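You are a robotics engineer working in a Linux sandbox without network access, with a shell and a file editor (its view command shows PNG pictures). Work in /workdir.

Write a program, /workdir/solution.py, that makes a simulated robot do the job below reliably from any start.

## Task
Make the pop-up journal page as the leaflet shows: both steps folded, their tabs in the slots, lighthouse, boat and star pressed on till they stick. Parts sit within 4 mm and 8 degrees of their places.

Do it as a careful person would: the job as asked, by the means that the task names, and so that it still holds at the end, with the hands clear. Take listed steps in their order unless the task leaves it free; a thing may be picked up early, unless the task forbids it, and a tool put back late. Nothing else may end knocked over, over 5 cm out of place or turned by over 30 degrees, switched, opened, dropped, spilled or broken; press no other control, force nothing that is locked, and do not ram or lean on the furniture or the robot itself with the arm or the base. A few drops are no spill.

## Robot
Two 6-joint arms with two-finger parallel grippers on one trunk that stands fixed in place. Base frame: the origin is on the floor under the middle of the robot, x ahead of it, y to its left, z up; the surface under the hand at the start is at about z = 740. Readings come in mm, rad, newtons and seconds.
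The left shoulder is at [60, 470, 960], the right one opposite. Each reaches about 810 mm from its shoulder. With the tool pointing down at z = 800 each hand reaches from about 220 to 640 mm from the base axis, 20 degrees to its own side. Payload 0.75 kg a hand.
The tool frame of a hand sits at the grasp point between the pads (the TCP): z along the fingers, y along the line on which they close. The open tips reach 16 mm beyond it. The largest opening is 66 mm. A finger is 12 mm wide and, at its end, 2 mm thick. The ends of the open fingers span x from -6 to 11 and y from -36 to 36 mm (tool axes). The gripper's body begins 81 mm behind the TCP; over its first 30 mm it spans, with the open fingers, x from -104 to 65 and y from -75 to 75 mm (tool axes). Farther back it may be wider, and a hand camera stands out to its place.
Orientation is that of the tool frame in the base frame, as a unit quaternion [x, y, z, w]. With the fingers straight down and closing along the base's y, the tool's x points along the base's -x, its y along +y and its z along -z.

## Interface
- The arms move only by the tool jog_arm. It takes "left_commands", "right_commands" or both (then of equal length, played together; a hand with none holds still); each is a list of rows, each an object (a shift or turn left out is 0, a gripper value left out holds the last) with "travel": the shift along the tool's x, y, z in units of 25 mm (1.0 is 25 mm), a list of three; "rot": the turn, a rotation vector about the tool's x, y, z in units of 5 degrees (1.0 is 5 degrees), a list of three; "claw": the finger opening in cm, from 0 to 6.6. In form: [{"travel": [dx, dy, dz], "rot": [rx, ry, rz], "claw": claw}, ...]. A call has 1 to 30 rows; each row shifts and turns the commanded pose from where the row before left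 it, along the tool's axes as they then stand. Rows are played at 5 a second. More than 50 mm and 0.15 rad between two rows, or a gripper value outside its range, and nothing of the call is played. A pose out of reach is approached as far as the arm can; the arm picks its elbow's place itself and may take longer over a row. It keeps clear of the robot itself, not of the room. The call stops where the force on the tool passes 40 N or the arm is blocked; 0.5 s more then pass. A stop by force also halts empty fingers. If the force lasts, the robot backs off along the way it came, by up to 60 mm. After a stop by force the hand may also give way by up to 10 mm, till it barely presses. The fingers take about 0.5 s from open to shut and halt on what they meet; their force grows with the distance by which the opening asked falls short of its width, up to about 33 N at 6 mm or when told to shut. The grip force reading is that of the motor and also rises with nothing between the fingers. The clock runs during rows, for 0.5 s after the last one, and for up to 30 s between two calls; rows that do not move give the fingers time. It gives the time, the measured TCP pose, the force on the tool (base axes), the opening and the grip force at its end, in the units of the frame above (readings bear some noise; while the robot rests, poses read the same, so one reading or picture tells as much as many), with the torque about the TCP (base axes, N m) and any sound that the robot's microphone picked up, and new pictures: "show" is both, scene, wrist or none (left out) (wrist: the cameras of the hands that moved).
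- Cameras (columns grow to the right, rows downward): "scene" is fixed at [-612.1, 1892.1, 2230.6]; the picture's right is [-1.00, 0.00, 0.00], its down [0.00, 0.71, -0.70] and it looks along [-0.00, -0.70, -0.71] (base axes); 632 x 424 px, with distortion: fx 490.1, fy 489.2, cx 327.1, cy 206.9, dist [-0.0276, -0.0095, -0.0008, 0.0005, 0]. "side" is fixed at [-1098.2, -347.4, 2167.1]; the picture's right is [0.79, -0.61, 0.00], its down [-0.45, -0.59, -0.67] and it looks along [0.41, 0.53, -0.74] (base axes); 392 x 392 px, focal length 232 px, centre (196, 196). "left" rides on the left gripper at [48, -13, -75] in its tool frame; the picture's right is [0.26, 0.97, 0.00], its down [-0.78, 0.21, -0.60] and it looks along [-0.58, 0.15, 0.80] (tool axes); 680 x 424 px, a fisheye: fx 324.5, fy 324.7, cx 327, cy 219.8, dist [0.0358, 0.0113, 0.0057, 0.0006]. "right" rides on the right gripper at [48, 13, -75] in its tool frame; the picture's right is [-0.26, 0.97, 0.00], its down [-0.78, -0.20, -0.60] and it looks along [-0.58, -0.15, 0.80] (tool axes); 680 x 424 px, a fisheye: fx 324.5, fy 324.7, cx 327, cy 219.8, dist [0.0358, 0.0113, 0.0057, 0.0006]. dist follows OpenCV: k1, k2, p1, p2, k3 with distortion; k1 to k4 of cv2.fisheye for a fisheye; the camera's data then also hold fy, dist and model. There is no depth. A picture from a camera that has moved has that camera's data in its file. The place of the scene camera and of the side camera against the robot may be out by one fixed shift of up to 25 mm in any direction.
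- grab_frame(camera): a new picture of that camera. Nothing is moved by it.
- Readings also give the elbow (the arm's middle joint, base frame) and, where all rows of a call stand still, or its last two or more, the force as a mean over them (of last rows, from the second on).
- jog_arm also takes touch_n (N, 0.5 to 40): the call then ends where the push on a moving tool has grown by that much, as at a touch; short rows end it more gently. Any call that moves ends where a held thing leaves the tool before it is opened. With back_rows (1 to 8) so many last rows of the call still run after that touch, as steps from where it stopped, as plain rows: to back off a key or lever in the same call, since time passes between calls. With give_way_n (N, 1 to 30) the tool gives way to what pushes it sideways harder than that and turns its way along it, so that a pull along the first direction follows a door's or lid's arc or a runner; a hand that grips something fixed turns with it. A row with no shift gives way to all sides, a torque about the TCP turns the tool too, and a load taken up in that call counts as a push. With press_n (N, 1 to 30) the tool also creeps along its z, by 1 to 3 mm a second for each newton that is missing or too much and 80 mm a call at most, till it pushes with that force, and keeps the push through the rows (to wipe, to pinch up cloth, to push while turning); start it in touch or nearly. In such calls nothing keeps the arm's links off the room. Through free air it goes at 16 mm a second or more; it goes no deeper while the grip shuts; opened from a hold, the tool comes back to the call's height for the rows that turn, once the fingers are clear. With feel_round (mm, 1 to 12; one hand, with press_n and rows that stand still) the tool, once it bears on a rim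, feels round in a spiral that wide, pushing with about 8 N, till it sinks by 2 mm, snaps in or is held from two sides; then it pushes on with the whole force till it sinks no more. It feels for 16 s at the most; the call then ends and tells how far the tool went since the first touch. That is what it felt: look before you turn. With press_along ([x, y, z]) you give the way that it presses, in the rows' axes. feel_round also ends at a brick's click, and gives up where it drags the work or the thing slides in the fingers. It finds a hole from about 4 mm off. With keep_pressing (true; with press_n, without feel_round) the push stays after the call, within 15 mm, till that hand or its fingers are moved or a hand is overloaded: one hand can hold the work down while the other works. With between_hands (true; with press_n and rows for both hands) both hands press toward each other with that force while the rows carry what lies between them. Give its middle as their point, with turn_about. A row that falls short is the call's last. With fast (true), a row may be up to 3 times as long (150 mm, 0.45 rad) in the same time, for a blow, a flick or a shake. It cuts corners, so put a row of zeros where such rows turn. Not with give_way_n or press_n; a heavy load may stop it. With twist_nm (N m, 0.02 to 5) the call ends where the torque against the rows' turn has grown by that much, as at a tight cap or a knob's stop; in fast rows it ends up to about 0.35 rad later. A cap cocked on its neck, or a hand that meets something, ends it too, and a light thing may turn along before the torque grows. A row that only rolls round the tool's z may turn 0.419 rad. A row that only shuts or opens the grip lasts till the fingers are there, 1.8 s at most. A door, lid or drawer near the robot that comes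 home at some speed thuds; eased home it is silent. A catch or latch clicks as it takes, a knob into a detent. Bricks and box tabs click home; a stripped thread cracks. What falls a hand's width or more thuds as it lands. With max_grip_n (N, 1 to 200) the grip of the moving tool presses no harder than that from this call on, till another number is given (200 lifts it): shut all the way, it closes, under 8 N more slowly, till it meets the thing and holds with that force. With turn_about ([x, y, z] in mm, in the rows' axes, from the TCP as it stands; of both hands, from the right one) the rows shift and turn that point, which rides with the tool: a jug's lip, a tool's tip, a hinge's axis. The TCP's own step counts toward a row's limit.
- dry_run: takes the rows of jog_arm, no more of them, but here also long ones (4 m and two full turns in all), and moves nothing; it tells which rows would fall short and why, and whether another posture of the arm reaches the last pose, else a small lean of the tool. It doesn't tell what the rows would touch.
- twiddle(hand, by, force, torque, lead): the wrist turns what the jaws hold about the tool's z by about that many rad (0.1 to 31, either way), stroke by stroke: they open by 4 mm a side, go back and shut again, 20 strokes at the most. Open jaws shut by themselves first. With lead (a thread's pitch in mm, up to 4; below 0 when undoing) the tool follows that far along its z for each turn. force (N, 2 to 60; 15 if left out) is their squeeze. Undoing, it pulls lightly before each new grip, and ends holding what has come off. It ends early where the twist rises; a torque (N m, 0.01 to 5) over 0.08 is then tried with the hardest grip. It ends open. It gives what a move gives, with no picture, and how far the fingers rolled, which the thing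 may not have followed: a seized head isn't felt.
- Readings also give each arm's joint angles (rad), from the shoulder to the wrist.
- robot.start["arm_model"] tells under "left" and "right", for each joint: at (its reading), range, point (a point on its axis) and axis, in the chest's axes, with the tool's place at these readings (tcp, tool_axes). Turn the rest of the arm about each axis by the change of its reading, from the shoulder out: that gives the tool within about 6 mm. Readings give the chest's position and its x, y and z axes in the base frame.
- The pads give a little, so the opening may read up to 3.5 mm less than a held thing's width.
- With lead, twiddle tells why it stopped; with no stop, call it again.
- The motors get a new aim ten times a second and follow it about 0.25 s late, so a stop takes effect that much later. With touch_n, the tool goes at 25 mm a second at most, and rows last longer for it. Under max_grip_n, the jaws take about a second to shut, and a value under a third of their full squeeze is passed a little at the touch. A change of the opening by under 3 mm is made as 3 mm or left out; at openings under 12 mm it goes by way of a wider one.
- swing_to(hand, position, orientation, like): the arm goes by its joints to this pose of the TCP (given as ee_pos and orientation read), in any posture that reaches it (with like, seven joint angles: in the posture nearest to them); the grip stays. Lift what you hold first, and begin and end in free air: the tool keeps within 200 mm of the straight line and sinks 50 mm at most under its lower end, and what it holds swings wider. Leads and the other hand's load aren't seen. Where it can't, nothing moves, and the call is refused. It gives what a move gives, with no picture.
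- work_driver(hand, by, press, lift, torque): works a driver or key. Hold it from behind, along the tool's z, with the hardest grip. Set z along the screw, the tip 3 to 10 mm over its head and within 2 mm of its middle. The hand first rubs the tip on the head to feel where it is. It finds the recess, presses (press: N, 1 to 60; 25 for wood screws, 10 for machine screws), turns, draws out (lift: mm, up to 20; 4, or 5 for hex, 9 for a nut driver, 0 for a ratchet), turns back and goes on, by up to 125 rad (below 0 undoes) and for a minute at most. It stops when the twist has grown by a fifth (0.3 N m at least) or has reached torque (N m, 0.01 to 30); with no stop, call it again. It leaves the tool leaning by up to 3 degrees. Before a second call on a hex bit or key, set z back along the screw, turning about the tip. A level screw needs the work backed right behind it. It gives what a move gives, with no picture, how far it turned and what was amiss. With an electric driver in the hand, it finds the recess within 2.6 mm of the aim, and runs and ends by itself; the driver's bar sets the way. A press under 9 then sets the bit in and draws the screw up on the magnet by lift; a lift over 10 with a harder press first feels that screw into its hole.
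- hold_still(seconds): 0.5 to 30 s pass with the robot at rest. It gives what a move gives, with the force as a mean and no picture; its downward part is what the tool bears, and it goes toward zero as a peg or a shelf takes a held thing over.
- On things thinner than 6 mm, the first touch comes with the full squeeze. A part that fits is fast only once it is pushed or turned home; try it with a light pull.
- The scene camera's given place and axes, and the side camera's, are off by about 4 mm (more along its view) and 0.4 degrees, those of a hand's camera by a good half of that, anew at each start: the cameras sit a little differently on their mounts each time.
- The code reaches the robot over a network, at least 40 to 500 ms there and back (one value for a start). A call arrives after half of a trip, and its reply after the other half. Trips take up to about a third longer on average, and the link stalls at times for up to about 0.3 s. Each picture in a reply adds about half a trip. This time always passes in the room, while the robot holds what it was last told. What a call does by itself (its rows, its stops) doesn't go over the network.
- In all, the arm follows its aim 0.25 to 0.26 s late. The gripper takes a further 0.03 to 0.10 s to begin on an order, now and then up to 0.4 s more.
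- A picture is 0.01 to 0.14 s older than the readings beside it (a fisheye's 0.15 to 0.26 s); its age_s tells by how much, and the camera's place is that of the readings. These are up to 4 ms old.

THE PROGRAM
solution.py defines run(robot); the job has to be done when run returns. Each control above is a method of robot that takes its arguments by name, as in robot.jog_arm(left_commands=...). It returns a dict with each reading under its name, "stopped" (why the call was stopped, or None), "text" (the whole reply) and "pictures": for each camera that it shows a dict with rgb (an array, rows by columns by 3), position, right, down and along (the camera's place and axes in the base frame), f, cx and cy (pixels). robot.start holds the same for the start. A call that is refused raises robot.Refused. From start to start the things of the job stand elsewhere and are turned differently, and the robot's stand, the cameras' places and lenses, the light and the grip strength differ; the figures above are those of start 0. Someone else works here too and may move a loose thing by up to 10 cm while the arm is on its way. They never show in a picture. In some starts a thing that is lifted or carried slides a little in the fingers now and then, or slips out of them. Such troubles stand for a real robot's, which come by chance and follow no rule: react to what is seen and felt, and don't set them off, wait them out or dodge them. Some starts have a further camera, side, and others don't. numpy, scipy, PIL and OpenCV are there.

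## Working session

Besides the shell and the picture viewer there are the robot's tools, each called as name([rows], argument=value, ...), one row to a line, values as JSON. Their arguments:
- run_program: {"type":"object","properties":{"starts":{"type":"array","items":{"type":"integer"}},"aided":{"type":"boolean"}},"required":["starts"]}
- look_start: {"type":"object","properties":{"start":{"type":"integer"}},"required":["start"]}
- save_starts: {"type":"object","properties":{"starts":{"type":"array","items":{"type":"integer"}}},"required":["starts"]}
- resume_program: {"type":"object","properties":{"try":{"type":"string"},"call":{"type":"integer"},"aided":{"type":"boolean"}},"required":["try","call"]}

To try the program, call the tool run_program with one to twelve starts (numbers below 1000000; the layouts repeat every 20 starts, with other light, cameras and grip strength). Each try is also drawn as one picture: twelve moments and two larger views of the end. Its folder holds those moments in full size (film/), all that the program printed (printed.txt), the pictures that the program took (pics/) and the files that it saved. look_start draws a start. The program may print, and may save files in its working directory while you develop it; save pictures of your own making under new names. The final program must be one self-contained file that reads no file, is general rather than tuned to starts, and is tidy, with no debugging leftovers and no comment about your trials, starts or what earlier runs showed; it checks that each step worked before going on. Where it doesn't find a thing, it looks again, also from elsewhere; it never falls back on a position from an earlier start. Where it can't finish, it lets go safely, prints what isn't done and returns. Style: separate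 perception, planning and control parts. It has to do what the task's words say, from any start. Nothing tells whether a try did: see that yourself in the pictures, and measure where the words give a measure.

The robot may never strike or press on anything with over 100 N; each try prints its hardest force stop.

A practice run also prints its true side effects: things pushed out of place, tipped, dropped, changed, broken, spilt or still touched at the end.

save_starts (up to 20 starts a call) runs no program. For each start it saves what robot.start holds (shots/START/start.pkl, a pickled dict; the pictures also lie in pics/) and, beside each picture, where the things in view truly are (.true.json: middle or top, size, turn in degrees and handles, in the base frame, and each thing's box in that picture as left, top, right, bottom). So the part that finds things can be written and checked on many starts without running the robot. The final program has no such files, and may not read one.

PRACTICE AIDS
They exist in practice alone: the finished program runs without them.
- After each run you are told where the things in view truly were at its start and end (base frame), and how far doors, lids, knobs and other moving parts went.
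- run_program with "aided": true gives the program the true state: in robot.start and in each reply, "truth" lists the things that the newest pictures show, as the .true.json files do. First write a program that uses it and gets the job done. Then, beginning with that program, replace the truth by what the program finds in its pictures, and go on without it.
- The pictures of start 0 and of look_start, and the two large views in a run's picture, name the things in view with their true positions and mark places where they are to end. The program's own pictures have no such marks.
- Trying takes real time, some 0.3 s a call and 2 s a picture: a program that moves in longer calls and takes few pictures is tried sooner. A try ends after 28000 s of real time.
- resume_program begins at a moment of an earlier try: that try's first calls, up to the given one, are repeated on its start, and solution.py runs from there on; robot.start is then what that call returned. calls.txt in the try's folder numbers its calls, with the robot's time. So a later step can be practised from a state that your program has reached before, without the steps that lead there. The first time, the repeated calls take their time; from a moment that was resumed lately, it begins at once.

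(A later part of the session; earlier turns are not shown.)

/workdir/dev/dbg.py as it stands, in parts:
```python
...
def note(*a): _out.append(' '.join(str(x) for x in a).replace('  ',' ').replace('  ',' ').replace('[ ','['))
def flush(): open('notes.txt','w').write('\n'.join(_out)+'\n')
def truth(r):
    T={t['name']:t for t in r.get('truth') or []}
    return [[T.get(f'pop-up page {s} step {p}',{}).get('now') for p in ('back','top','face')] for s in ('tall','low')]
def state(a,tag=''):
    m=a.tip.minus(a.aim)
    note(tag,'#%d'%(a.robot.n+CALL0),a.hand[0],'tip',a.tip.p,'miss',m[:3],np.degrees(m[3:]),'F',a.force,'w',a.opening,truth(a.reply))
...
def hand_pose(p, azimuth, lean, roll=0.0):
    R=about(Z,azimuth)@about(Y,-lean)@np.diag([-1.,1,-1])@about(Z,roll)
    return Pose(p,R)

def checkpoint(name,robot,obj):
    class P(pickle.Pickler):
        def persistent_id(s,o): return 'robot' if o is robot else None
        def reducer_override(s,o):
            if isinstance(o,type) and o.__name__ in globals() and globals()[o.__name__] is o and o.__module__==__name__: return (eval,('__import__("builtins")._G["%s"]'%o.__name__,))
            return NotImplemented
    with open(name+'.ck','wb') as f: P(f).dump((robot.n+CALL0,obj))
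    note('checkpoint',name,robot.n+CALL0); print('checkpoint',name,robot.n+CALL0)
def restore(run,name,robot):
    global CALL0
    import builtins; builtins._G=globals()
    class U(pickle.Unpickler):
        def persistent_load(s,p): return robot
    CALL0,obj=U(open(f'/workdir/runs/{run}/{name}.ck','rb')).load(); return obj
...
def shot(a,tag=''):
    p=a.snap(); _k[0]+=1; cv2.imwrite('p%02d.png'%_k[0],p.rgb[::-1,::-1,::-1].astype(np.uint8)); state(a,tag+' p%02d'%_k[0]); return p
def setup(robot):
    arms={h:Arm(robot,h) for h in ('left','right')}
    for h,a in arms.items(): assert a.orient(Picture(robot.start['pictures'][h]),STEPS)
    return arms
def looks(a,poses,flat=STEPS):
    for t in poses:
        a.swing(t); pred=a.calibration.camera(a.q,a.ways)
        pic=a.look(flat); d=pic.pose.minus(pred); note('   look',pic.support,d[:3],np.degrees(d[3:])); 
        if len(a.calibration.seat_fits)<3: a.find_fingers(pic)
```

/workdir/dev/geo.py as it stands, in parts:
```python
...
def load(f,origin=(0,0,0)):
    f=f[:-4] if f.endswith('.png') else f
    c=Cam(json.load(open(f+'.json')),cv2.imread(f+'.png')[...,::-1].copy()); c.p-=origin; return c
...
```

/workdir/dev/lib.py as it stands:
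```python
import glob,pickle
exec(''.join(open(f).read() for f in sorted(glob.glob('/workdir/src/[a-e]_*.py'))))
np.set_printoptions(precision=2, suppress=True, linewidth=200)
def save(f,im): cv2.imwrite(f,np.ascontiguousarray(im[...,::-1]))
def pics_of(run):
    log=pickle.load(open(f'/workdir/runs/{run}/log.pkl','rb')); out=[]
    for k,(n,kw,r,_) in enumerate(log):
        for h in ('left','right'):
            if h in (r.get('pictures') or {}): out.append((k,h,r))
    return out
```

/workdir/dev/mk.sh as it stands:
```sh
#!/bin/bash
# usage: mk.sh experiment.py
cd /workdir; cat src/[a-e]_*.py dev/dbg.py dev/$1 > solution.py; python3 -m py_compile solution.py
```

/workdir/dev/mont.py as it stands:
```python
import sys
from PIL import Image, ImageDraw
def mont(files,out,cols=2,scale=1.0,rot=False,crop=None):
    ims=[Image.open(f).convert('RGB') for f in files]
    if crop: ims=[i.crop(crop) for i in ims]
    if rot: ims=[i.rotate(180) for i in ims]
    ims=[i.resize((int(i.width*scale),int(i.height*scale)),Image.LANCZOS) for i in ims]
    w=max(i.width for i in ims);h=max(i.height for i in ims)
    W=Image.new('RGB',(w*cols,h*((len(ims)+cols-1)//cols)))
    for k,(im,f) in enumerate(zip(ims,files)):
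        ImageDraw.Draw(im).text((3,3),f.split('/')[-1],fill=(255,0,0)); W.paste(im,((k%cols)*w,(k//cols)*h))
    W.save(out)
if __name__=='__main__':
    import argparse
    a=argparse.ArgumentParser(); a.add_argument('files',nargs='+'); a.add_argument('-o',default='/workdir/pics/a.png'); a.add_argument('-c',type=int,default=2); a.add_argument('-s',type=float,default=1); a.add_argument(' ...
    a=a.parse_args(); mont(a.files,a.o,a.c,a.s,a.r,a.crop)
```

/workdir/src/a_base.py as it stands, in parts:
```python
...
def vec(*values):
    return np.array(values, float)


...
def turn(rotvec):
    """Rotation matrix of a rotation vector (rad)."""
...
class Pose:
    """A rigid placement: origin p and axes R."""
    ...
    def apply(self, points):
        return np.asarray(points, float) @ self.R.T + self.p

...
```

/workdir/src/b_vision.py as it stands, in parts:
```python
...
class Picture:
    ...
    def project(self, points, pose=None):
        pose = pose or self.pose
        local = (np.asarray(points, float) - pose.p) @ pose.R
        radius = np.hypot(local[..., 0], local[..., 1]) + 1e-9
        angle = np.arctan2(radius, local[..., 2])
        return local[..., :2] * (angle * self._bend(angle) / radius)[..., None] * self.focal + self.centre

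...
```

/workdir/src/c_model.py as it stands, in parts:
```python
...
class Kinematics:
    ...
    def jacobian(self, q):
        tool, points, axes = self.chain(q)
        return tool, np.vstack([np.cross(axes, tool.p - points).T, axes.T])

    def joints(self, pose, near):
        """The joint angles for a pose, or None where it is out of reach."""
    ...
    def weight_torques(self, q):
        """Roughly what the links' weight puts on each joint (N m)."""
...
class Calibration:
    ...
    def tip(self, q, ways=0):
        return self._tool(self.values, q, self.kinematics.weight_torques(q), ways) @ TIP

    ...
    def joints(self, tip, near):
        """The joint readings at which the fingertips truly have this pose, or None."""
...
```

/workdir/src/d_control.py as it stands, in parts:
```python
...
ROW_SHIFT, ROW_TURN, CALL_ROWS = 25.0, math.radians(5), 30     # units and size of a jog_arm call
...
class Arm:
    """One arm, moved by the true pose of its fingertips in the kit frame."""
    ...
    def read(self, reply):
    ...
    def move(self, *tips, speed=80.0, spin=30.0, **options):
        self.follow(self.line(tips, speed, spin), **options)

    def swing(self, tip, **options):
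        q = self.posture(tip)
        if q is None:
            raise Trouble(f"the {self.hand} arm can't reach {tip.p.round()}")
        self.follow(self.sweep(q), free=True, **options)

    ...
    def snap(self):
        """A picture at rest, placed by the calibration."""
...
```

run_program(starts=[0], aided=true)

```text
start 0: the program ran to its end; ended at 87 s after 61 calls; force stops 0; side effects: none; picture: runs/006_start0/film.png
truly, at the start (base frame, mm): gummed lighthouse cutout middle [302.0, 250.0, 796.0], turned -90.0 degrees; gummed boat cutout middle [300.0, -190.0, 783.0], turned -90.0 degrees; gummed paper star middle [400.0, 250.0, 779.0], turned -90.0 degrees; pop-up page low step back middle [341.0, -22.0, 750.0], turned to 0.1 degrees (shut 90.0, open 0.0); pop-up page middle [252.0, 30.0, 750.0], turned -90.0 degrees; pop-up page low step top middle [386.0, -22.0, 750.0], turned to 0.0 degrees (shut 90.0, open 0.0); pop-up project board middle [330.0, 30.0, 759.0], turned -90.0 degrees; pop-up page tall step back middle [348.0, 88.0, 750.0], turned to 0.1 degrees (shut 90.0, open 0.0); pop-up page low step face middle [431.0, -22.0, 750.0], turned to 0.0 degrees (shut 90.0, open 0.0); pop-up page tall step top middle [393.0, 88.0, 750.0], turned to 0.0 degrees (shut 90.0, open 0.0); pop-up page tall step face middle [438.0, 88.0, 750.0], turned to 0.0 degrees (shut 90.0, open 0.0); cotton cloth middle [498.0, 569.0, 759.0], its own corners [[570.0, 681.0, 755.0], [473.0, 645.0, 741.0], [364.0, 637.0, 741.0], [544.0, 463.0, 741.0]], 31% lying open; pop-up leaflet middle [613.0, 28.0, 873.0], turned -90.0 degrees
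truly, at the end (base frame, mm): gummed lighthouse cutout middle [303.0, 250.0, 796.0], turned -90.0 degrees; gummed boat cutout middle [300.0, -190.0, 783.0], turned -90.0 degrees; gummed paper star middle [400.0, 250.0, 779.0], turned -90.0 degrees; pop-up page tall step face middle [431.0, 90.0, 750.0], turned to -0.0 degrees (shut 90.0, open 0.0); pop-up page tall step top middle [386.0, 89.0, 750.0], turned to 0.0 degrees (shut 90.0, open 0.0); pop-up page tall step back middle [341.0, 88.0, 750.0], turned to 0.0 degrees (shut 90.0, open 0.0); pop-up page low step face middle [426.0, -20.0, 750.0], turned to 0.0 degrees (shut 90.0, open 0.0); pop-up page low step top middle [382.0, -21.0, 750.0], turned to 0.0 degrees (shut 90.0, open 0.0); pop-up project board middle [330.0, 30.0, 759.0], turned -90.0 degrees; pop-up leaflet middle [613.0, 28.0, 873.0], turned -90.0 degrees; pop-up page low step back middle [337.0, -22.0, 750.0], turned to 0.0 degrees (shut 90.0, open 0.0); pop-up page middle [246.0, 28.0, 750.0], turned -89.0 degrees
truly, parts that move: pop-up page low step back turns from 90 (shut) to 0 (open) degrees: 0.1 at the start, 0 to 0.1 on the way, 0 at the end; pop-up page low step top turns from 90 (shut) to 0 (open) degrees: 0 at the start, 0 to 0 on the way, 0 at the end; pop-up page tall step back turns from 90 (shut) to 0 (open) degrees: 0.1 at the start, 0 to 0.1 on the way, 0 at the end; pop-up page low step face turns from 90 (shut) to 0 (open) degrees: 0 at the start, 0 to 0 on the way, 0 at the end; pop-up page tall step top turns from 90 (shut) to 0 (open) degrees: 0 at the start, 0 to 0 on the way, 0 at the end; pop-up page tall step face turns from 90 (shut) to 0 (open) degrees: 0 at the start, 0 to 0 on the way, -0 at the end
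checkpoint cal 10
checkpoint tab 47
```

```bash
cd /workdir; cut -c1-150 runs/006_start0/notes.txt; python3 dev/mont.py runs/006_start0/p0[1-6].png -c 3 -s 1.5 --crop 160 120 560 380
```

```text
 look 282 [-6.9 2.7 -0.4] [-0.2 -0.1 0. ]
 look 306 [-0.8 -1.2 -0. ] [-0.1 -0.1 0.1]
 look 144 [0.3 0.2 0.3] [0. 0.1 -0.1]
 look 102 [0.6 -0.5 -0.1] [-0. -0. -0.2]
checkpoint cal 10
above #17 l tip [190.7 127.9 10.6] miss [0.7 -2.1 0.6] [-0.2 -0.4 -0.3] F [-0.1 0.4 -1.4] w 0.0 [[0.1, 0.0, 0.0], [0.1, 0.0, 0.0]]
z6 #18 l tip [189.6 129.1 7.2] miss [-0.4 -0.9 1.2] [-0.3 0.1 0.1] F [-0.3 0.8 0.5] w 0.0 [[0.1, 0.0, 0.0], [0.1, 0.0, 0.0]]
z3 #19 l tip [192.2 129.3 6. ] miss [2.2 -0.7 3. ] [0.1 -0.3 -0.3] F [-3.5 3.1 1. ] w 0.0 [[0.1, 0.0, 0.0], [0.1, 0.0, 0.0]]
z0 #20 l tip [190.5 129. 1. ] miss [0.5 -1. 1. ] [-0.2 -0. 0. ] F [0.3 -0.3 1.6] w 0.0 [[0.1, 0.0, 0.0], [0.1, 0.0, 0.0]]
z-2 #21 l tip [190.3 130.6 -1. ] miss [0.3 0.6 1. ] [0.2 0.1 -0.1] F [-1.4 1. 0.2] w 0.0 [[0.1, 0.0, 0.0], [0.1, 0.0, 0.0]]
z-4 #22 l tip [189.8 130.9 -2.3] miss [-0.2 0.9 1.7] [0.3 0.2 -0. ] F [0.4 1.4 4.8] w 0.0 [[0.1, 0.0, 0.0], [0.1, 0.0, 0.0]]
z-6 #23 l tip [189.9 130.9 -2.4] miss [-0.1 0.9 3.6] [0.3 0.1 -0.1] F [-1.7 2.1 9.1] w 0.0 [[0.1, 0.0, 0.0], [0.1, 0.0, 0.0]]
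z-8 #24 l tip [190.4 130.1 -2.4] miss [0.4 0.1 5.6] [-0.1 0. 0.2] F [-2.5 1.9 10.5] w 0.0 [[0.1, 0.0, 0.0], [0.1, 0.0, 0.0]]
z-12 #25 l tip [190.7 129.9 -2.5] miss [0.7 -0.1 9.5] [-0.1 -0.1 -0. ] F [-2.7 2.5 14.2] w 0.0 [[0.1, 0.0, 0.0], [0.1, 0.0, 0.0]]
z-16 #26 l tip [190.9 129.8 -2.6] miss [0.9 -0.2 13.4] [-0.1 -0.1 -0.1] F [-6.1 5.6 17.8] w 0.0 [[0.1, 0.0, 0.0], [0.1, 0.0, 0.0]]
53 [190.9 129.7 -2.4]
z-8 #29 l tip [191.5 129.4 -2.3] miss [1.5 -0.6 5.7] [-0.1 -0.3 0.1] F [2.9 -1.5 2.6] w 0.0 [[0.1, 0.0, 0.0], [0.1, 0.0, 0.0]]
z-2 #30 l tip [189. 130.9 -2.3] miss [-1. 0.9 -0.3] [0.1 0.1 0.1] F [3. -2.3 -2.5] w 0.0 [[0.1, 0.0, 0.0], [0.1, 0.0, 0.0]]
z2 #31 l tip [190. 130. 0.9] miss [-0. 0. -1.1] [0.3 0.3 0.1] F [-0.6 0.5 -2.2] w 0.0 [[0.1, 0.0, 0.0], [0.1, 0.0, 0.0]]
z6 #32 l tip [188.4 130.6 5. ] miss [-1.6 0.6 -1. ] [0.2 0.3 -0.1] F [4.5 -2.2 -2.2] w 0.0 [[0.1, 0.0, 0.0], [0.1, 0.0, 0.0]]
z10 #33 l tip [190.3 130.3 11.1] miss [0.3 0.3 1.1] [0.3 0. -0. ] F [1. -1.2 -1.7] w 0.0 [[0.1, 0.0, 0.0], [0.1, 0.0, 0.0]]
tab p01 #40 l tip [222.6 56.4 19.5] miss [0.6 -1.6 4.5] [-0.3 -0. 0.2] F [-4.1 5.1 0.6] w 34.0 [[0.1, 0.0, 0.0], [0.1, 0.0, 0.0]]
down p02 #42 l tip [222.6 57.6 -2.4] miss [0.6 -0.4 3.6] [-0.1 -0.3 0. ] F [-0.9 1.2 4.1] w 34.0 [[0.1, 0.0, 0.0], [0.1, 0.0, 0.0]]
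x219 #43 l tip [222.1 58.1 -2.4] miss [3.1 0.1 2.6] [-0. -0.2 -0.1] F [4.5 -4.2 0.3] w 34.0 [[0.1, 0.0, 0.0], [0.1, 0.0, 0.0]]
x216 #44 l tip [221. 58.9 -2.4] miss [5. 0.9 2.6] [0. -0.1 0.1] F [6.6 -4.8 0. ] w 34.0 [[0.1, 0.0, 0.0], [0.1, 0.0, 0.0]]
x213 #45 l tip [218.4 59.9 -2.6] miss [5.4 1.9 2.4] [0.1 -0.2 0.2] F [5.3 -4.7 0.4] w 34.0 [[0.1, 0.0, 0.0], [0.1, 0.0, 0.0]]
x210 #46 l tip [215.7 60.6 -2.4] miss [5.7 2.6 2.6] [0.1 -0.2 0.2] F [5.2 -3.6 1.1] w 34.0 [[0.0, 0.0, 0.0], [0.1, 0.0, 0.0]]
at shoulder p03 #47 l tip [215.5 60.5 -2.4] miss [5.5 2.5 2.6] [0.1 -0.2 0.2] F [5.9 -3.8 1.3] w 34.0 [[0.1, 0.0, 0.0], [0.1, 0.0, 0.0]]
checkpoint tab 47
gripped p04 #50 l tip [212.5 59.7 -2.4] miss [2.5 1.7 2.6] [-0. -0.1 0.1] F [3.5 -2.7 -0.7] w 19.6 [[0.0, 0.0, -0.0], [0.0, 0.0, 0.0]]
lift p05 #52 l tip [215.4 56.3 9.8] miss [1.4 -1.7 4.8] [-0. 0.1 0.2] F [-3.1 2. 0. ] w 19.6 [[0.0, 0.0, -0.0], [0.0, 0.0, 0.0]]
lift p06 #54 l tip [209.4 61.2 10.9] miss [-0.6 3.2 -4.1] [0.6 0.4 -0.2] F [3.6 -1.3 -1.4] w 19.6 [[0.0, 0.0, -0.0], [0.0, 0.0, 0.0]]
lift p07 #56 l tip [200.4 59.6 29.3] miss [0.4 1.6 -5.7] [0.6 0.4 0.2] F [5.4 -4.5 -1.1] w 19.6 [[0.0, 0.0, -0.0], [0.0, 0.0, 0.0]]
released p08 #59 l tip [198.5 59.5 29.7] miss [-1.5 1.5 -5.3] [0.3 0.5 0.3] F [4. -4.7 -0.7] w 40.4 [[0.0, 0.0, -0.0], [0.0, 0.0, 0.0]]
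 p09 #61 l tip [189.2 60.6 95.4] miss [-0.8 2.6 -4.6] [0.7 0.2 -0.2] F [1.3 -1.1 -1.7] w 40.4 [[0.0, 0.0, -0.0], [0.0, 0.0, 0.0]]
```

View /workdir/pics/a.png

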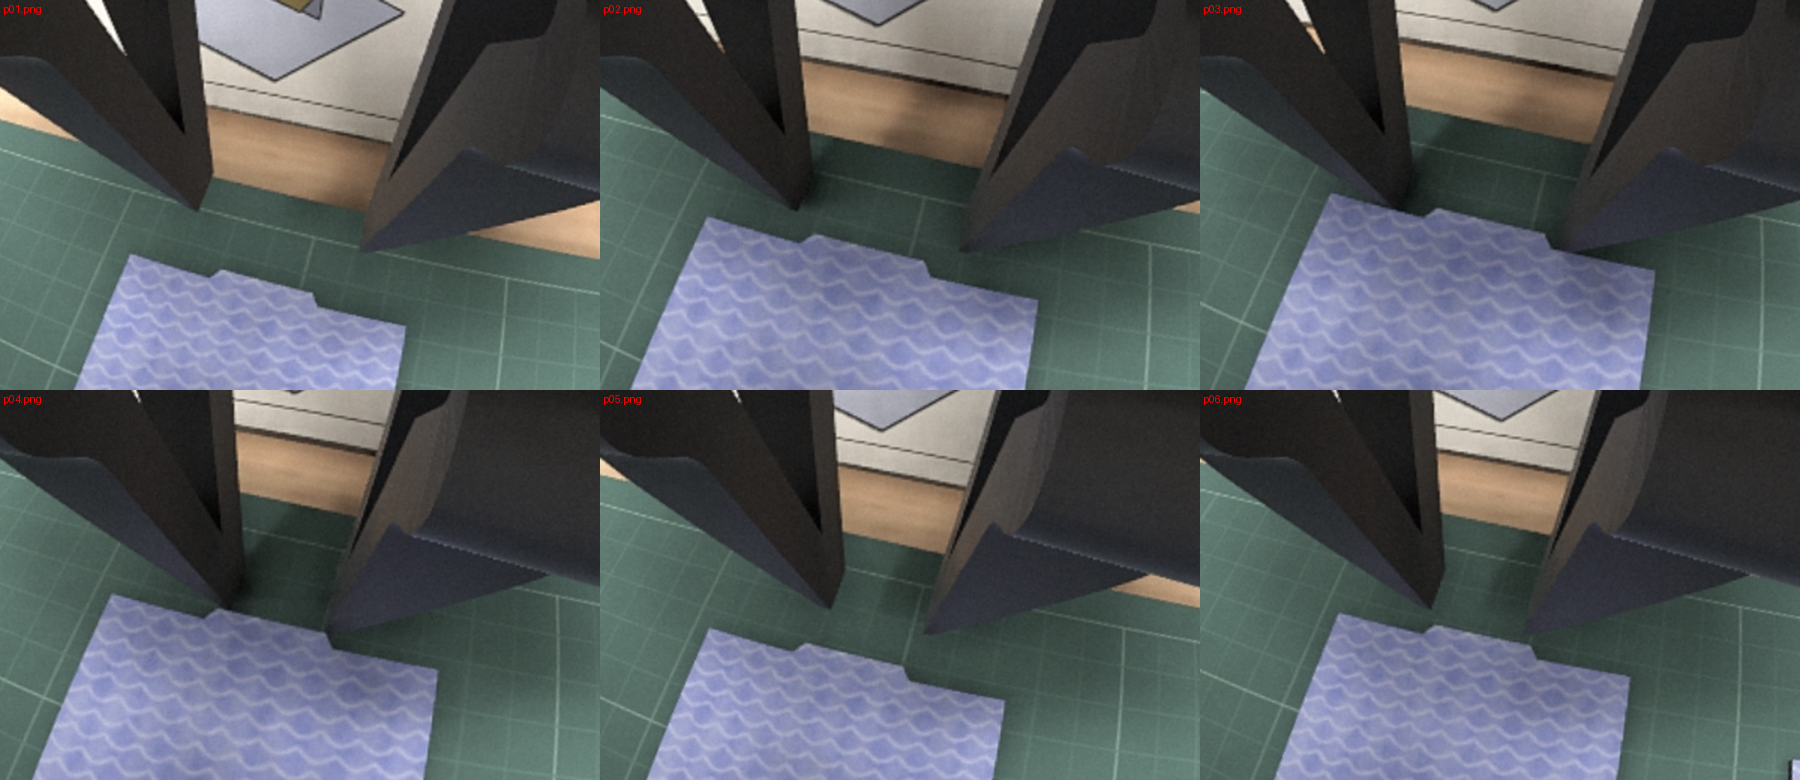

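```bash
cd /workdir; ls runs/006_start0/film; python3 -c "
from PIL import Image
import glob
for f in sorted(glob.glob('runs/006_start0/film/*'))[:2]: print(f,Image.open(f).size)
print(Image.open('runs/006_start0/film.png').size)"
```

```text
00_0s.png
01_7s.png
02_17s.png
03_24s.png
04_35s.png
05_40s.png
06_53s.png
07_58s.png
08_70s.png
09_76s.png
10_87s.png
11_87s.png
runs/006_start0/film/00_0s.png (640, 400)
runs/006_start0/film/01_7s.png (640, 400)
(1280, 1000)
```

View /workdir/runs/006_start0/film.png

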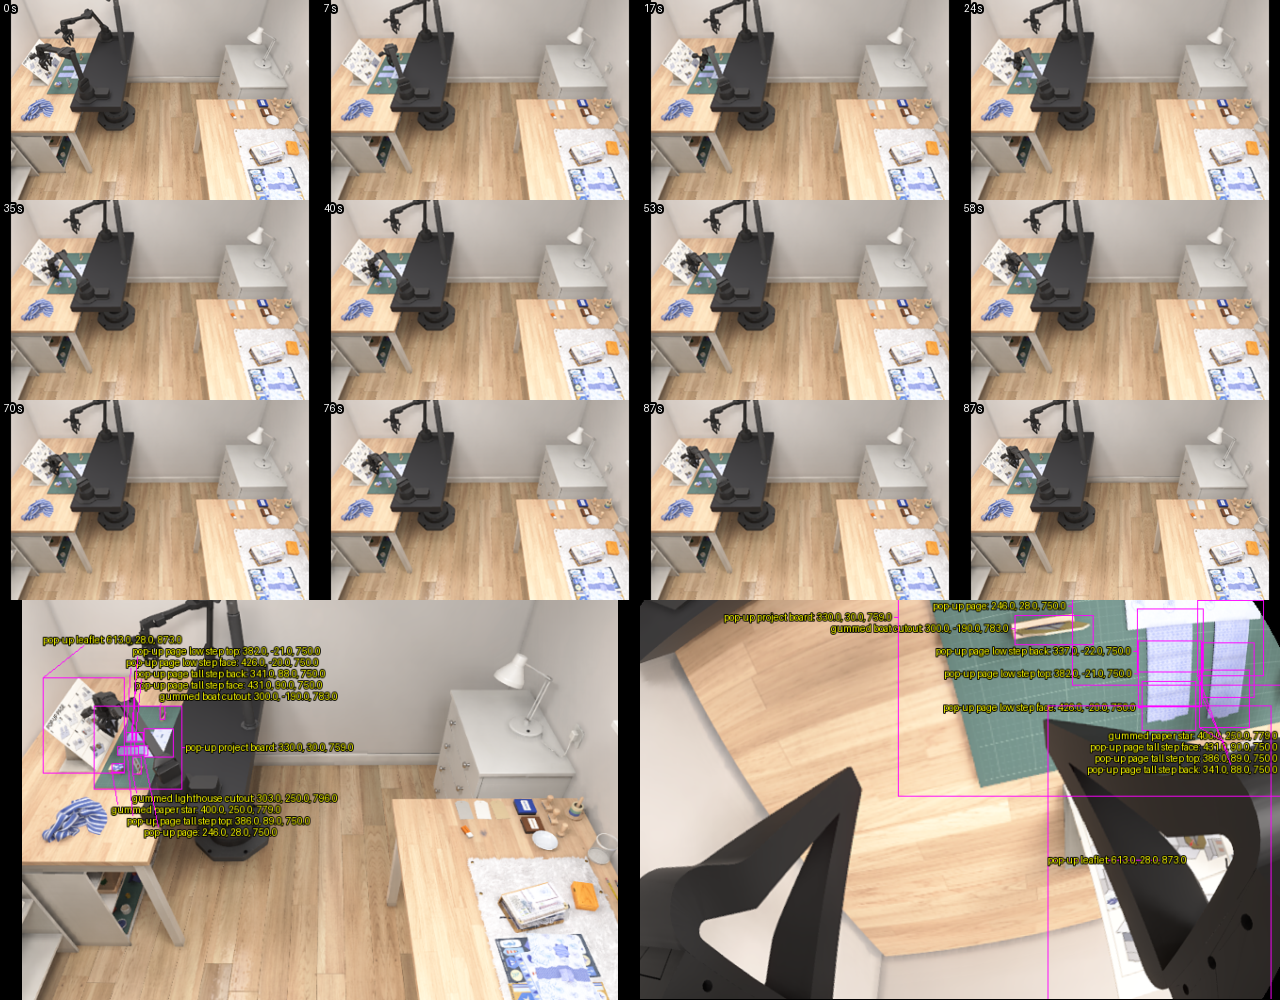

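```bash
cd /workdir; cat >> dev/dbg.py <<'E'
def rectify(p,frame,u,v,ur,vr,res=0.5):
    U,V=np.meshgrid(np.arange(ur[0],ur[1],res),np.arange(vr[1],vr[0],-res))
    P=frame.apply(U[...,None]*u+V[...,None]*v); uv=p.project(P).astype(np.float32)
    im=cv2.remap(p.rgb,uv[...,0],uv[...,1],cv2.INTER_CUBIC).clip(0,255).astype(np.uint8)
    im[(np.abs(U%20)<res/2)&(V%4<2)|(np.abs(V%20)<res/2)&(U%4<2)]=(255,0,0); im[(np.abs(U)<res/2)|(np.abs(V)<res/2)]=(0,255,255)
    return im[...,::-1]
def placed(R,feature,point): return Pose(vec(*point)-R@vec(*feature),R)
E
cat > dev/e6.py <<'E'
def body(robot):
    arms=setup(robot); L,R=arms['left'],arms['right']
    L.swing(hand_pose((30,330,250),0,0))
    looks(R,[hand_pose((20,-60,120),0,0),hand_pose((100,-90,100),90,30),hand_pose((30,0,60),90,30)])
    R.swing(hand_pose((30,-330,250),0,0))
    looks(L,[hand_pose((20,60,120),0,0),hand_pose((100,90,100),-90,30),hand_pose((170,80,60),-90,35,30)])
    L.swing(hand_pose((70,130,130),0,0))
    R.swing(hand_pose((70,-100,190),90,65))
    ims=[]
    for roll,u in ((0,X),(90,Y),(180,X)):
        L.swing(hand_pose((70,130,130),0,0,roll-0.01)); p=R.snap()
        ims.append(rectify(p,L.tip,u,-Z,(-140,140),(-10,270)))
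    cv2.imwrite('hand.png',np.hstack(ims))
    L.swing(hand_pose((70,230,200),0,0))
    R.swing(hand_pose((25,0,40),90,30))
    checkpoint('cal',robot,arms)
E
dev/mk.sh e6.py
```

```text
(no output)
```

run_program(starts=[0], aided=true)

```text
start 0: the program ran to its end; ended at 65 s after 24 calls; force stops 0; side effects: none; picture: runs/007_start0/film.png
truly, at the start (base frame, mm): gummed lighthouse cutout middle [302.0, 250.0, 796.0], turned -90.0 degrees; gummed boat cutout middle [300.0, -190.0, 783.0], turned -90.0 degrees; gummed paper star middle [400.0, 250.0, 779.0], turned -90.0 degrees; pop-up page low step back middle [341.0, -22.0, 750.0], turned to 0.1 degrees (shut 90.0, open 0.0); pop-up page middle [252.0, 30.0, 750.0], turned -90.0 degrees; pop-up page low step top middle [386.0, -22.0, 750.0], turned to 0.0 degrees (shut 90.0, open 0.0); pop-up project board middle [330.0, 30.0, 759.0], turned -90.0 degrees; pop-up page tall step back middle [348.0, 88.0, 750.0], turned to 0.1 degrees (shut 90.0, open 0.0); pop-up page low step face middle [431.0, -22.0, 750.0], turned to 0.0 degrees (shut 90.0, open 0.0); pop-up page tall step top middle [393.0, 88.0, 750.0], turned to 0.0 degrees (shut 90.0, open 0.0); pop-up page tall step face middle [438.0, 88.0, 750.0], turned to 0.0 degrees (shut 90.0, open 0.0); cotton cloth middle [498.0, 569.0, 759.0], its own corners [[570.0, 681.0, 755.0], [473.0, 645.0, 741.0], [364.0, 637.0, 741.0], [544.0, 463.0, 741.0]], 31% lying open; pop-up leaflet middle [613.0, 28.0, 873.0], turned -90.0 degrees
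truly, at the end (base frame, mm): gummed lighthouse cutout middle [302.0, 250.0, 796.0], turned -90.0 degrees; gummed boat cutout middle [300.0, -190.0, 783.0], turned -90.0 degrees; gummed paper star middle [400.0, 250.0, 779.0], turned -90.0 degrees; pop-up page middle [252.0, 30.0, 750.0], turned -90.0 degrees; pop-up project board middle [330.0, 30.0, 759.0], turned -90.0 degrees; pop-up page low step back middle [341.0, -22.0, 750.0], turned to 0.1 degrees (shut 90.0, open 0.0); pop-up page tall step back middle [348.0, 88.0, 750.0], turned to 0.1 degrees (shut 90.0, open 0.0); pop-up page low step top middle [386.0, -22.0, 750.0], turned to 0.0 degrees (shut 90.0, open 0.0); pop-up page tall step top middle [393.0, 88.0, 750.0], turned to 0.0 degrees (shut 90.0, open 0.0); pop-up page low step face middle [431.0, -22.0, 750.0], turned to 0.0 degrees (shut 90.0, open 0.0); pop-up page tall step face middle [438.0, 88.0, 750.0], turned to 0.0 degrees (shut 90.0, open 0.0); pop-up leaflet middle [613.0, 28.0, 873.0], turned -90.0 degrees; cotton cloth middle [498.0, 569.0, 759.0], its own corners [[570.0, 681.0, 755.0], [473.0, 645.0, 741.0], [364.0, 637.0, 741.0], [544.0, 463.0, 741.0]], 31% lying open
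truly, parts that move: pop-up page low step back turns from 90 (shut) to 0 (open) degrees: 0.1 at the start, 0.1 to 0.1 on the way, 0.1 at the end; pop-up page low step top turns from 90 (shut) to 0 (open) degrees: 0 at the start, 0 to 0 on the way, 0 at the end; pop-up page tall step back turns from 90 (shut) to 0 (open) degrees: 0.1 at the start, 0.1 to 0.1 on the way, 0.1 at the end; pop-up page low step face turns from 90 (shut) to 0 (open) degrees: 0 at the start, 0 to 0 on the way, 0 at the end; pop-up page tall step top turns from 90 (shut) to 0 (open) degrees: 0 at the start, 0 to 0 on the way, 0 at the end; pop-up page tall step face turns from 90 (shut) to 0 (open) degrees: 0 at the start, 0 to 0 on the way, 0 at the end
checkpoint cal 24
```

View /workdir/runs/007_start0/hand.png

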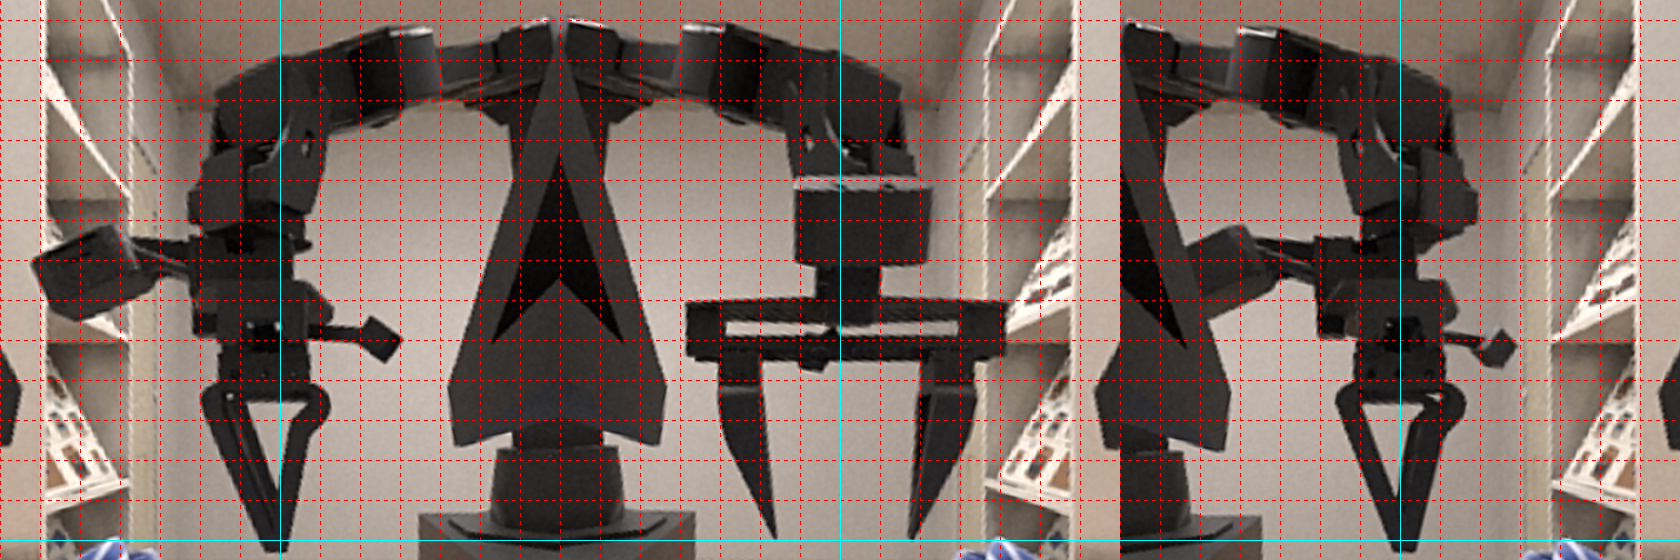

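```bash
cd /workdir; cat runs/007_start0/notes.txt; ls runs/007_start0/pics | grep png | tail -4
```

```text
 look 267 [0.6 -1.3 0. ] [0.3 0.2 -0.1]
 look 295 [-0.6 2. -0.5] [0.1 0.9 0.5]
 look 224 [-0. 0.8 0. ] [0.1 0. -0. ]
 look 277 [-6.7 2.5 -0.2] [-0.3 -0.2 0. ]
 look 306 [-1. -1.3 0.2] [-0.1 -0.1 0.1]
 look 227 [0.1 0.3 0.5] [-0. -0.1 0. ]
checkpoint cal 24
018_left.png
024_right.png
027_right.png
029_right.png
```

```bash
cd /workdir; cat > dev/e7.py <<'E'
def body(robot):
    arms=restore('007_start0','cal',robot); L,R=arms['left'],arms['right']
    RR=hand_pose((0,0,0),90,30).R
    R.move(placed(RR,(4.9,0,0),(25,0,8)),free=True); R.move(placed(RR,(4.9,0,0),(25,0,-10)),speed=15); shot(R,'hold')
    RL=hand_pose((0,0,0),-90,38,-20).R
    def at(x,z,y=82): return placed(RL,(4.9,33,0),(x,y,z))
    L.swing(at(215,60)); L.move(at(217,6),free=True); shot(L,'above')
    L.move(at(217,-3.5),speed=10); shot(L,'down'); 
    L.move(at(205,-3),speed=10); shot(L,'push'); note(L.tip.apply((4.9,33,0)))
    checkpoint('push',robot,arms)
    for x,z in ((205,3),(204,8),(202,15),(199,22),(195,30),(188,40),(178,50)):
        L.move(at(x,z),speed=10); shot(L,'lift'); note(L.tip.apply((4.9,33,0)))
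    shot(R)
    L.move(at(200,50),speed=20); shot(L,'off'); shot(R)
E
dev/mk.sh e7.py
```

```text
(no output)
```

resume_program(try="runs/007_start0", call=24, aided=true)

```text
start 0: the program ran to its end; ended at 109 s after 29 calls; force stops 0; side effects: popup page is still touched; picture: runs/008_start0/film.png
truly, at the start (base frame, mm): gummed lighthouse cutout middle [302.0, 250.0, 796.0], turned -90.0 degrees; gummed boat cutout middle [300.0, -190.0, 783.0], turned -90.0 degrees; gummed paper star middle [400.0, 250.0, 779.0], turned -90.0 degrees; pop-up page low step back middle [341.0, -22.0, 750.0], turned to 0.1 degrees (shut 90.0, open 0.0); pop-up page middle [252.0, 30.0, 750.0], turned -90.0 degrees; pop-up page low step top middle [386.0, -22.0, 750.0], turned to 0.0 degrees (shut 90.0, open 0.0); pop-up project board middle [330.0, 30.0, 759.0], turned -90.0 degrees; pop-up page tall step back middle [348.0, 88.0, 750.0], turned to 0.1 degrees (shut 90.0, open 0.0); pop-up page low step face middle [431.0, -22.0, 750.0], turned to 0.0 degrees (shut 90.0, open 0.0); pop-up page tall step top middle [393.0, 88.0, 750.0], turned to 0.0 degrees (shut 90.0, open 0.0); pop-up page tall step face middle [438.0, 88.0, 750.0], turned to 0.0 degrees (shut 90.0, open 0.0); cotton cloth middle [498.0, 569.0, 759.0], its own corners [[570.0, 681.0, 755.0], [473.0, 645.0, 741.0], [364.0, 637.0, 741.0], [544.0, 463.0, 741.0]], 31% lying open; pop-up leaflet middle [613.0, 28.0, 873.0], turned -90.0 degrees
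truly, at the end (base frame, mm): gummed lighthouse cutout middle [304.0, 251.0, 796.0], turned -90.0 degrees; gummed boat cutout middle [300.0, -189.0, 783.0], turned -90.0 degrees; gummed paper star middle [400.0, 251.0, 779.0], turned -90.0 degrees; pop-up page middle [253.0, 32.0, 750.0], turned -90.0 degrees; pop-up project board middle [330.0, 31.0, 759.0], turned -90.0 degrees; pop-up page tall step face middle [438.0, 89.0, 752.0], turned to 0.0 degrees (shut 90.0, open 0.0); pop-up page tall step top middle [394.0, 89.0, 751.0], turned to 0.7 degrees (shut 90.0, open 0.0); pop-up page low step back middle [342.0, -21.0, 750.0], turned to 0.0 degrees (shut 90.0, open 0.0); pop-up page tall step back middle [349.0, 89.0, 750.0], turned to 0.6 degrees (shut 90.0, open 0.0); pop-up page low step top middle [387.0, -21.0, 750.0], turned to 0.0 degrees (shut 90.0, open 0.0); pop-up page low step face middle [431.0, -21.0, 750.0], turned to 0.0 degrees (shut 90.0, open 0.0); pop-up leaflet middle [613.0, 28.0, 873.0], turned -90.0 degrees
truly, parts that move: pop-up page low step back turns from 90 (shut) to 0 (open) degrees: 0.1 at the start, 0 to 0.1 on the way, 0 at the end; pop-up page low step top turns from 90 (shut) to 0 (open) degrees: 0 at the start, 0 to 0 on the way, 0 at the end; pop-up page tall step back turns from 90 (shut) to 0 (open) degrees: 0.1 at the start, 0 to 0.6 on the way, 0.6 at the end; pop-up page low step face turns from 90 (shut) to 0 (open) degrees: 0 at the start, 0 to 0 on the way, 0 at the end; pop-up page tall step top turns from 90 (shut) to 0 (open) degrees: 0 at the start, 0 to 0.7 on the way, 0.7 at the end; pop-up page tall step face turns from 90 (shut) to 0 (open) degrees: 0 at the start, 0 to 0 on the way, 0 at the end
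checkpoint push 34
```

```bash
cd /workdir; cut -c1-150 runs/008_start0/notes.txt; python3 dev/mont.py runs/008_start0/p0[2-7].png -c 3 -s 1.4 --crop 200 100 600 340
```

```text
hold p01 #27 r tip [25.5 6.6 2.8] miss [0.5 2.4 10.3] [0.7 -0.2 0.3] F [-4.3 -9.6 16.7] w 66.0 [[0.0, 0.0, 0.0], [0.1, 0.0, 0.0]]
above p02 #30 l tip [190.8 68.2 17.3] miss [3.1 -1.3 1.5] [-0.3 0. 0.7] F [-2.8 1.8 2. ] w 66.0 [[0.0, 0.0, 0.0], [0.1, 0.0, 0.0]]
down p03 #32 l tip [190.1 67.9 8.9] miss [2.5 -1.6 2.6] [-0.5 -0.1 0.3] F [-2.6 2.2 1.9] w 66.0 [[0.0, 0.0, 0.0], [0.1, 0.0, 0.0]]
push p04 #34 l tip [181.5 70.5 9.2] miss [5.8 1. 2.4] [-0.3 -0.5 0.6] F [3.1 -1.2 -2.3] w 66.0 [[0.2, 0.0, 0.0], [0.1, 0.0, 0.0]]
[210.7 83.3 -0.4]
checkpoint push 34
lift p05 #36 l tip [180. 70.3 14.9] miss [4.4 0.8 2.2] [-0.1 -0.8 0.1] F [2.4 -1.5 -2.9] w 66.0 [[0.6, 0.7, 0.0], [0.1, 0.0, 0.0]]
[209.5 82.8 5.5]
lift p06 #38 l tip [179.3 69.9 18.9] miss [4.6 0.4 1.1] [-0.1 -0.7 0.1] F [2.6 -1.9 -2.4] w 66.0 [[0.6, 0.7, 0.0], [0.1, 0.0, 0.0]]
[208.7 82.4 9.5]
lift p07 #40 l tip [177.1 70.3 25.5] miss [4.5 0.8 0.7] [-0.1 -0.8 0.1] F [3.4 -2.7 -2.4] w 66.0 [[0.6, 0.7, 0.0], [0.1, 0.0, 0.0]]
[206.6 82.8 16.1]
lift p08 #42 l tip [174.6 71.1 33. ] miss [4.9 1.6 1.2] [-0.1 -0.8 0.1] F [2.9 -2.1 -2. ] w 66.0 [[0.6, 0.7, 0.0], [0.0, 0.0, 0.0]]
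[204. 83.6 23.5]
lift p09 #44 l tip [168.3 71.1 41.2] miss [2.6 1.6 1.4] [-0.1 -0.6 0.1] F [3.3 -1.7 -1.3] w 66.0 [[0.6, 0.7, 0.0], [0.0, 0.0, 0.0]]
[197.7 83.7 31.7]
lift p10 #46 l tip [162.6 70.6 51.1] miss [4. 1.1 1.3] [-0.2 -0.7 0. ] F [2.9 -1.1 -1.8] w 66.0 [[0.6, 0.7, 0.0], [0.0, 0.0, 0.0]]
[192.1 83.1 41.7]
lift p11 #48 l tip [152.5 70.3 61.4] miss [3.8 0.9 1.6] [-0.2 -0.7 -0.1] F [3.1 -0.7 -4.1] w 66.0 [[0.6, 0.7, 0.0], [0.0, 0.0, 0.0]]
[182. 82.8 51.9]
 p12 #50 r tip [26.5 9.1 2.7] miss [1.5 4.8 10.2] [1. -0.4 0.3] F [-2.6 -6.8 12.6] w 66.0 [[0.6, 0.7, 0.0], [0.0, 0.0, 0.0]]
off p13 #52 l tip [173.4 68.3 61.2] miss [2.8 -1.2 1.4] [0.1 -0.9 -0.5] F [-4.7 2.3 0.6] w 66.0 [[0.6, 0.7, 0.0], [0.0, 0.0, 0.0]]
 p14 #53 r tip [26.5 9.2 2.6] miss [1.5 4.9 10.2] [1. -0.4 0.3] F [-2.9 -5.7 13.9] w 66.0 [[0.6, 0.7, 0.0], [0.0, 0.0, 0.0]]
```

View /workdir/pics/a.png

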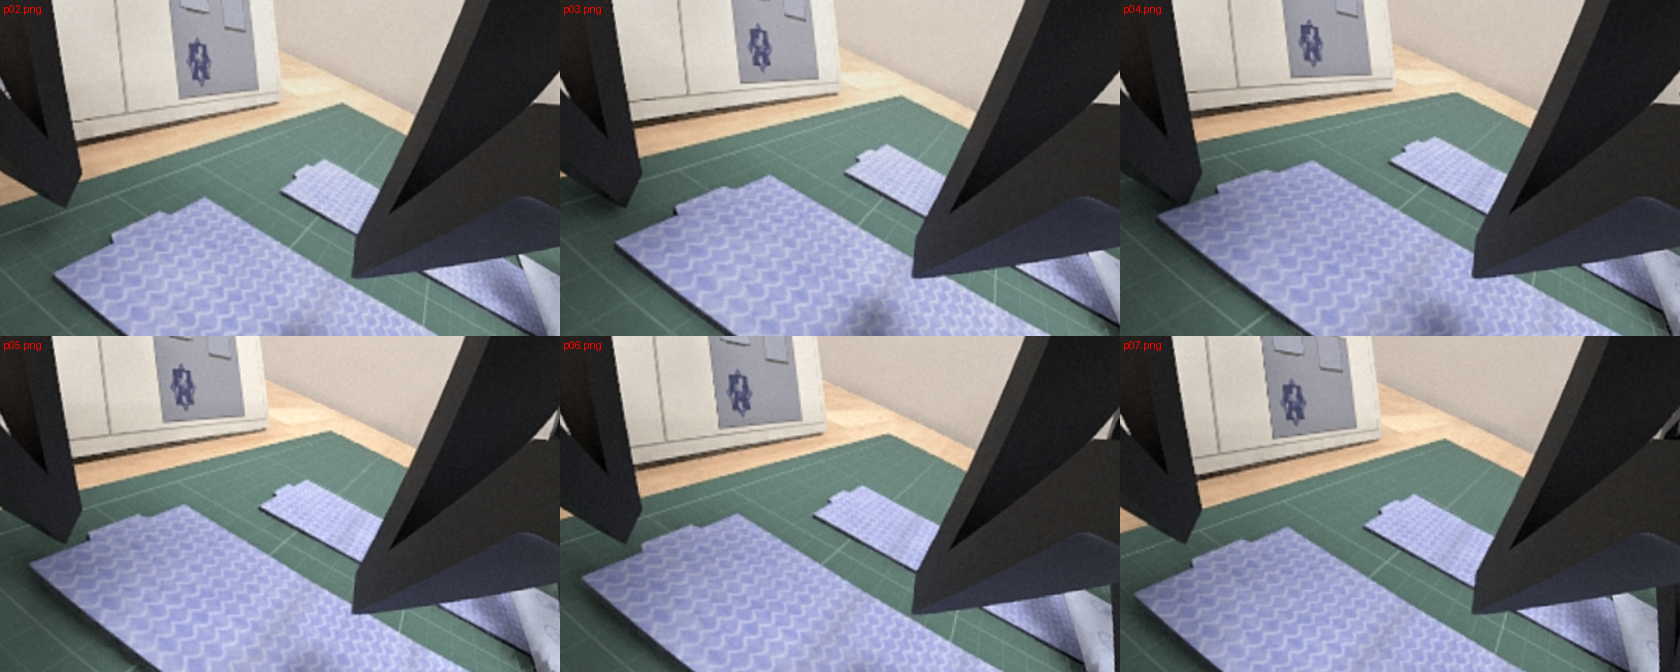

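```bash
cd /workdir/dev; cat > t3.py <<'E'
from lib import *
for run in ('005_start6','006_start0','007_start0'):
  log=pickle.load(open(f'../runs/{run}/log.pkl','rb'))
  if run=='007_start0': log+=pickle.load(open(f'../runs/008_start0/log.pkl','rb'))[1:]
  class Rb: start=log[0][2]
  for h in ('left','right'):
    a=Arm(Rb,h); cmd=a.read_pose; D=[]
    for k,(n,kw,r,_) in enumerate(log[1:],1):
        if n!='jog_arm' or h+'_commands' not in kw: continue
        for row in kw[h+'_commands']:
            cmd=cmd@Pose(np.array(row.get('travel',[0,0,0]))*25,turn(np.array(row.get('rot',[0,0,0]))*ROW_TURN))
        a.read(r); q2=a.kinematics.joints(cmd,a.q); _,J=a.kinematics.jacobian(a.q)
        tau=J.T@np.r_[a.force/1e3,r[h+'_torque']]
        if a.q[4]>0.5: D.append((q2-a.q,tau,a.kinematics.weight_torques(a.q)))
    if len(D)<15: continue
    D=np.array(D); print(run,h,len(D))
    for j in range(6):
        A=np.c_[-D[:,1,j],np.ones(len(D)),D[:,2,j]]; c=np.linalg.lstsq(A,D[:,0,j],rcond=None)[0]
        print('  j',j,'K',round(1/c[0],1),'const',round(c[1]*1e3,1),'w',round(c[2]*1e3,2),'res mrad',(1e3*np.std(A@c-D[:,0,j])).round(2),'tau sd',D[:,1,j].std().round(3),'lead sd',(1e3*D[:,0,j].std()).round(1))
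E
python3 t3.py
```

```text
005_start6 left 78
  j 0 K 156.0 const -0.6 w 0.0 res mrad 4.32 tau sd 0.298 lead sd 4.7
  j 1 K 127.7 const 8.2 w -2.29 res mrad 12.12 tau sd 0.477 lead sd 12.9
  j 2 K 172.5 const -5.5 w 2.84 res mrad 5.16 tau sd 1.013 lead sd 7.9
  j 3 K 161.3 const 2.8 w 7.01 res mrad 4.88 tau sd 0.094 lead sd 5.0
  j 4 K 3182.2 const -6.4 w 8.31 res mrad 3.94 tau sd 0.697 lead sd 4.0
  j 5 K 12.0 const -0.5 w -1.28 res mrad 5.04 tau sd 0.041 lead sd 6.1
005_start6 right 60
  j 0 K 185.5 const -0.5 w 0.0 res mrad 4.42 tau sd 0.335 lead sd 4.8
  j 1 K 80.0 const -9.5 w 1.86 res mrad 10.39 tau sd 0.434 lead sd 11.7
  j 2 K 126.7 const 50.0 w -16.01 res mrad 4.93 tau sd 0.989 lead sd 9.7
  j 3 K 154.8 const -1.4 w 17.09 res mrad 5.55 tau sd 0.11 lead sd 5.8
  j 4 K -974.8 const 1.1 w 3.3 res mrad 4.53 tau sd 0.606 lead sd 4.6
  j 5 K 101.0 const 0.1 w 378.83 res mrad 6.1 tau sd 0.028 lead sd 7.1
006_start0 left 60
  j 0 K 607.0 const 2.9 w 0.0 res mrad 3.63 tau sd 0.249 lead sd 3.7
  j 1 K 216.4 const 60.8 w -9.53 res mrad 11.03 tau sd 2.0 lead sd 16.3
  j 2 K 169.0 const -25.3 w 11.65 res mrad 7.61 tau sd 1.232 lead sd 10.8
  j 3 K 163.8 const 7.0 w 7.79 res mrad 3.03 tau sd 0.102 lead sd 3.1
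  j 4 K 286.8 const -20.7 w 195.44 res mrad 6.94 tau sd 1.015 lead sd 8.2
  j 5 K 18.5 const -3.1 w -623.68 res mrad 3.26 tau sd 0.031 lead sd 3.7
007_start0 left 35
  j 0 K 202.6 const 1.7 w 0.0 res mrad 2.6 tau sd 0.467 lead sd 3.5
  j 1 K 64.6 const -10.3 w 0.62 res mrad 9.88 tau sd 0.455 lead sd 12.1
  j 2 K 138.6 const 52.2 w -16.15 res mrad 4.36 tau sd 0.952 lead sd 8.9
  j 3 K 46.2 const 8.7 w 19.98 res mrad 6.43 tau sd 0.129 lead sd 7.3
  j 4 K 443.5 const 2.6 w -23.9 res mrad 3.18 tau sd 0.639 lead sd 3.8
  j 5 K 10.6 const -5.1 w 285.51 res mrad 8.05 tau sd 0.029 lead sd 9.0
```

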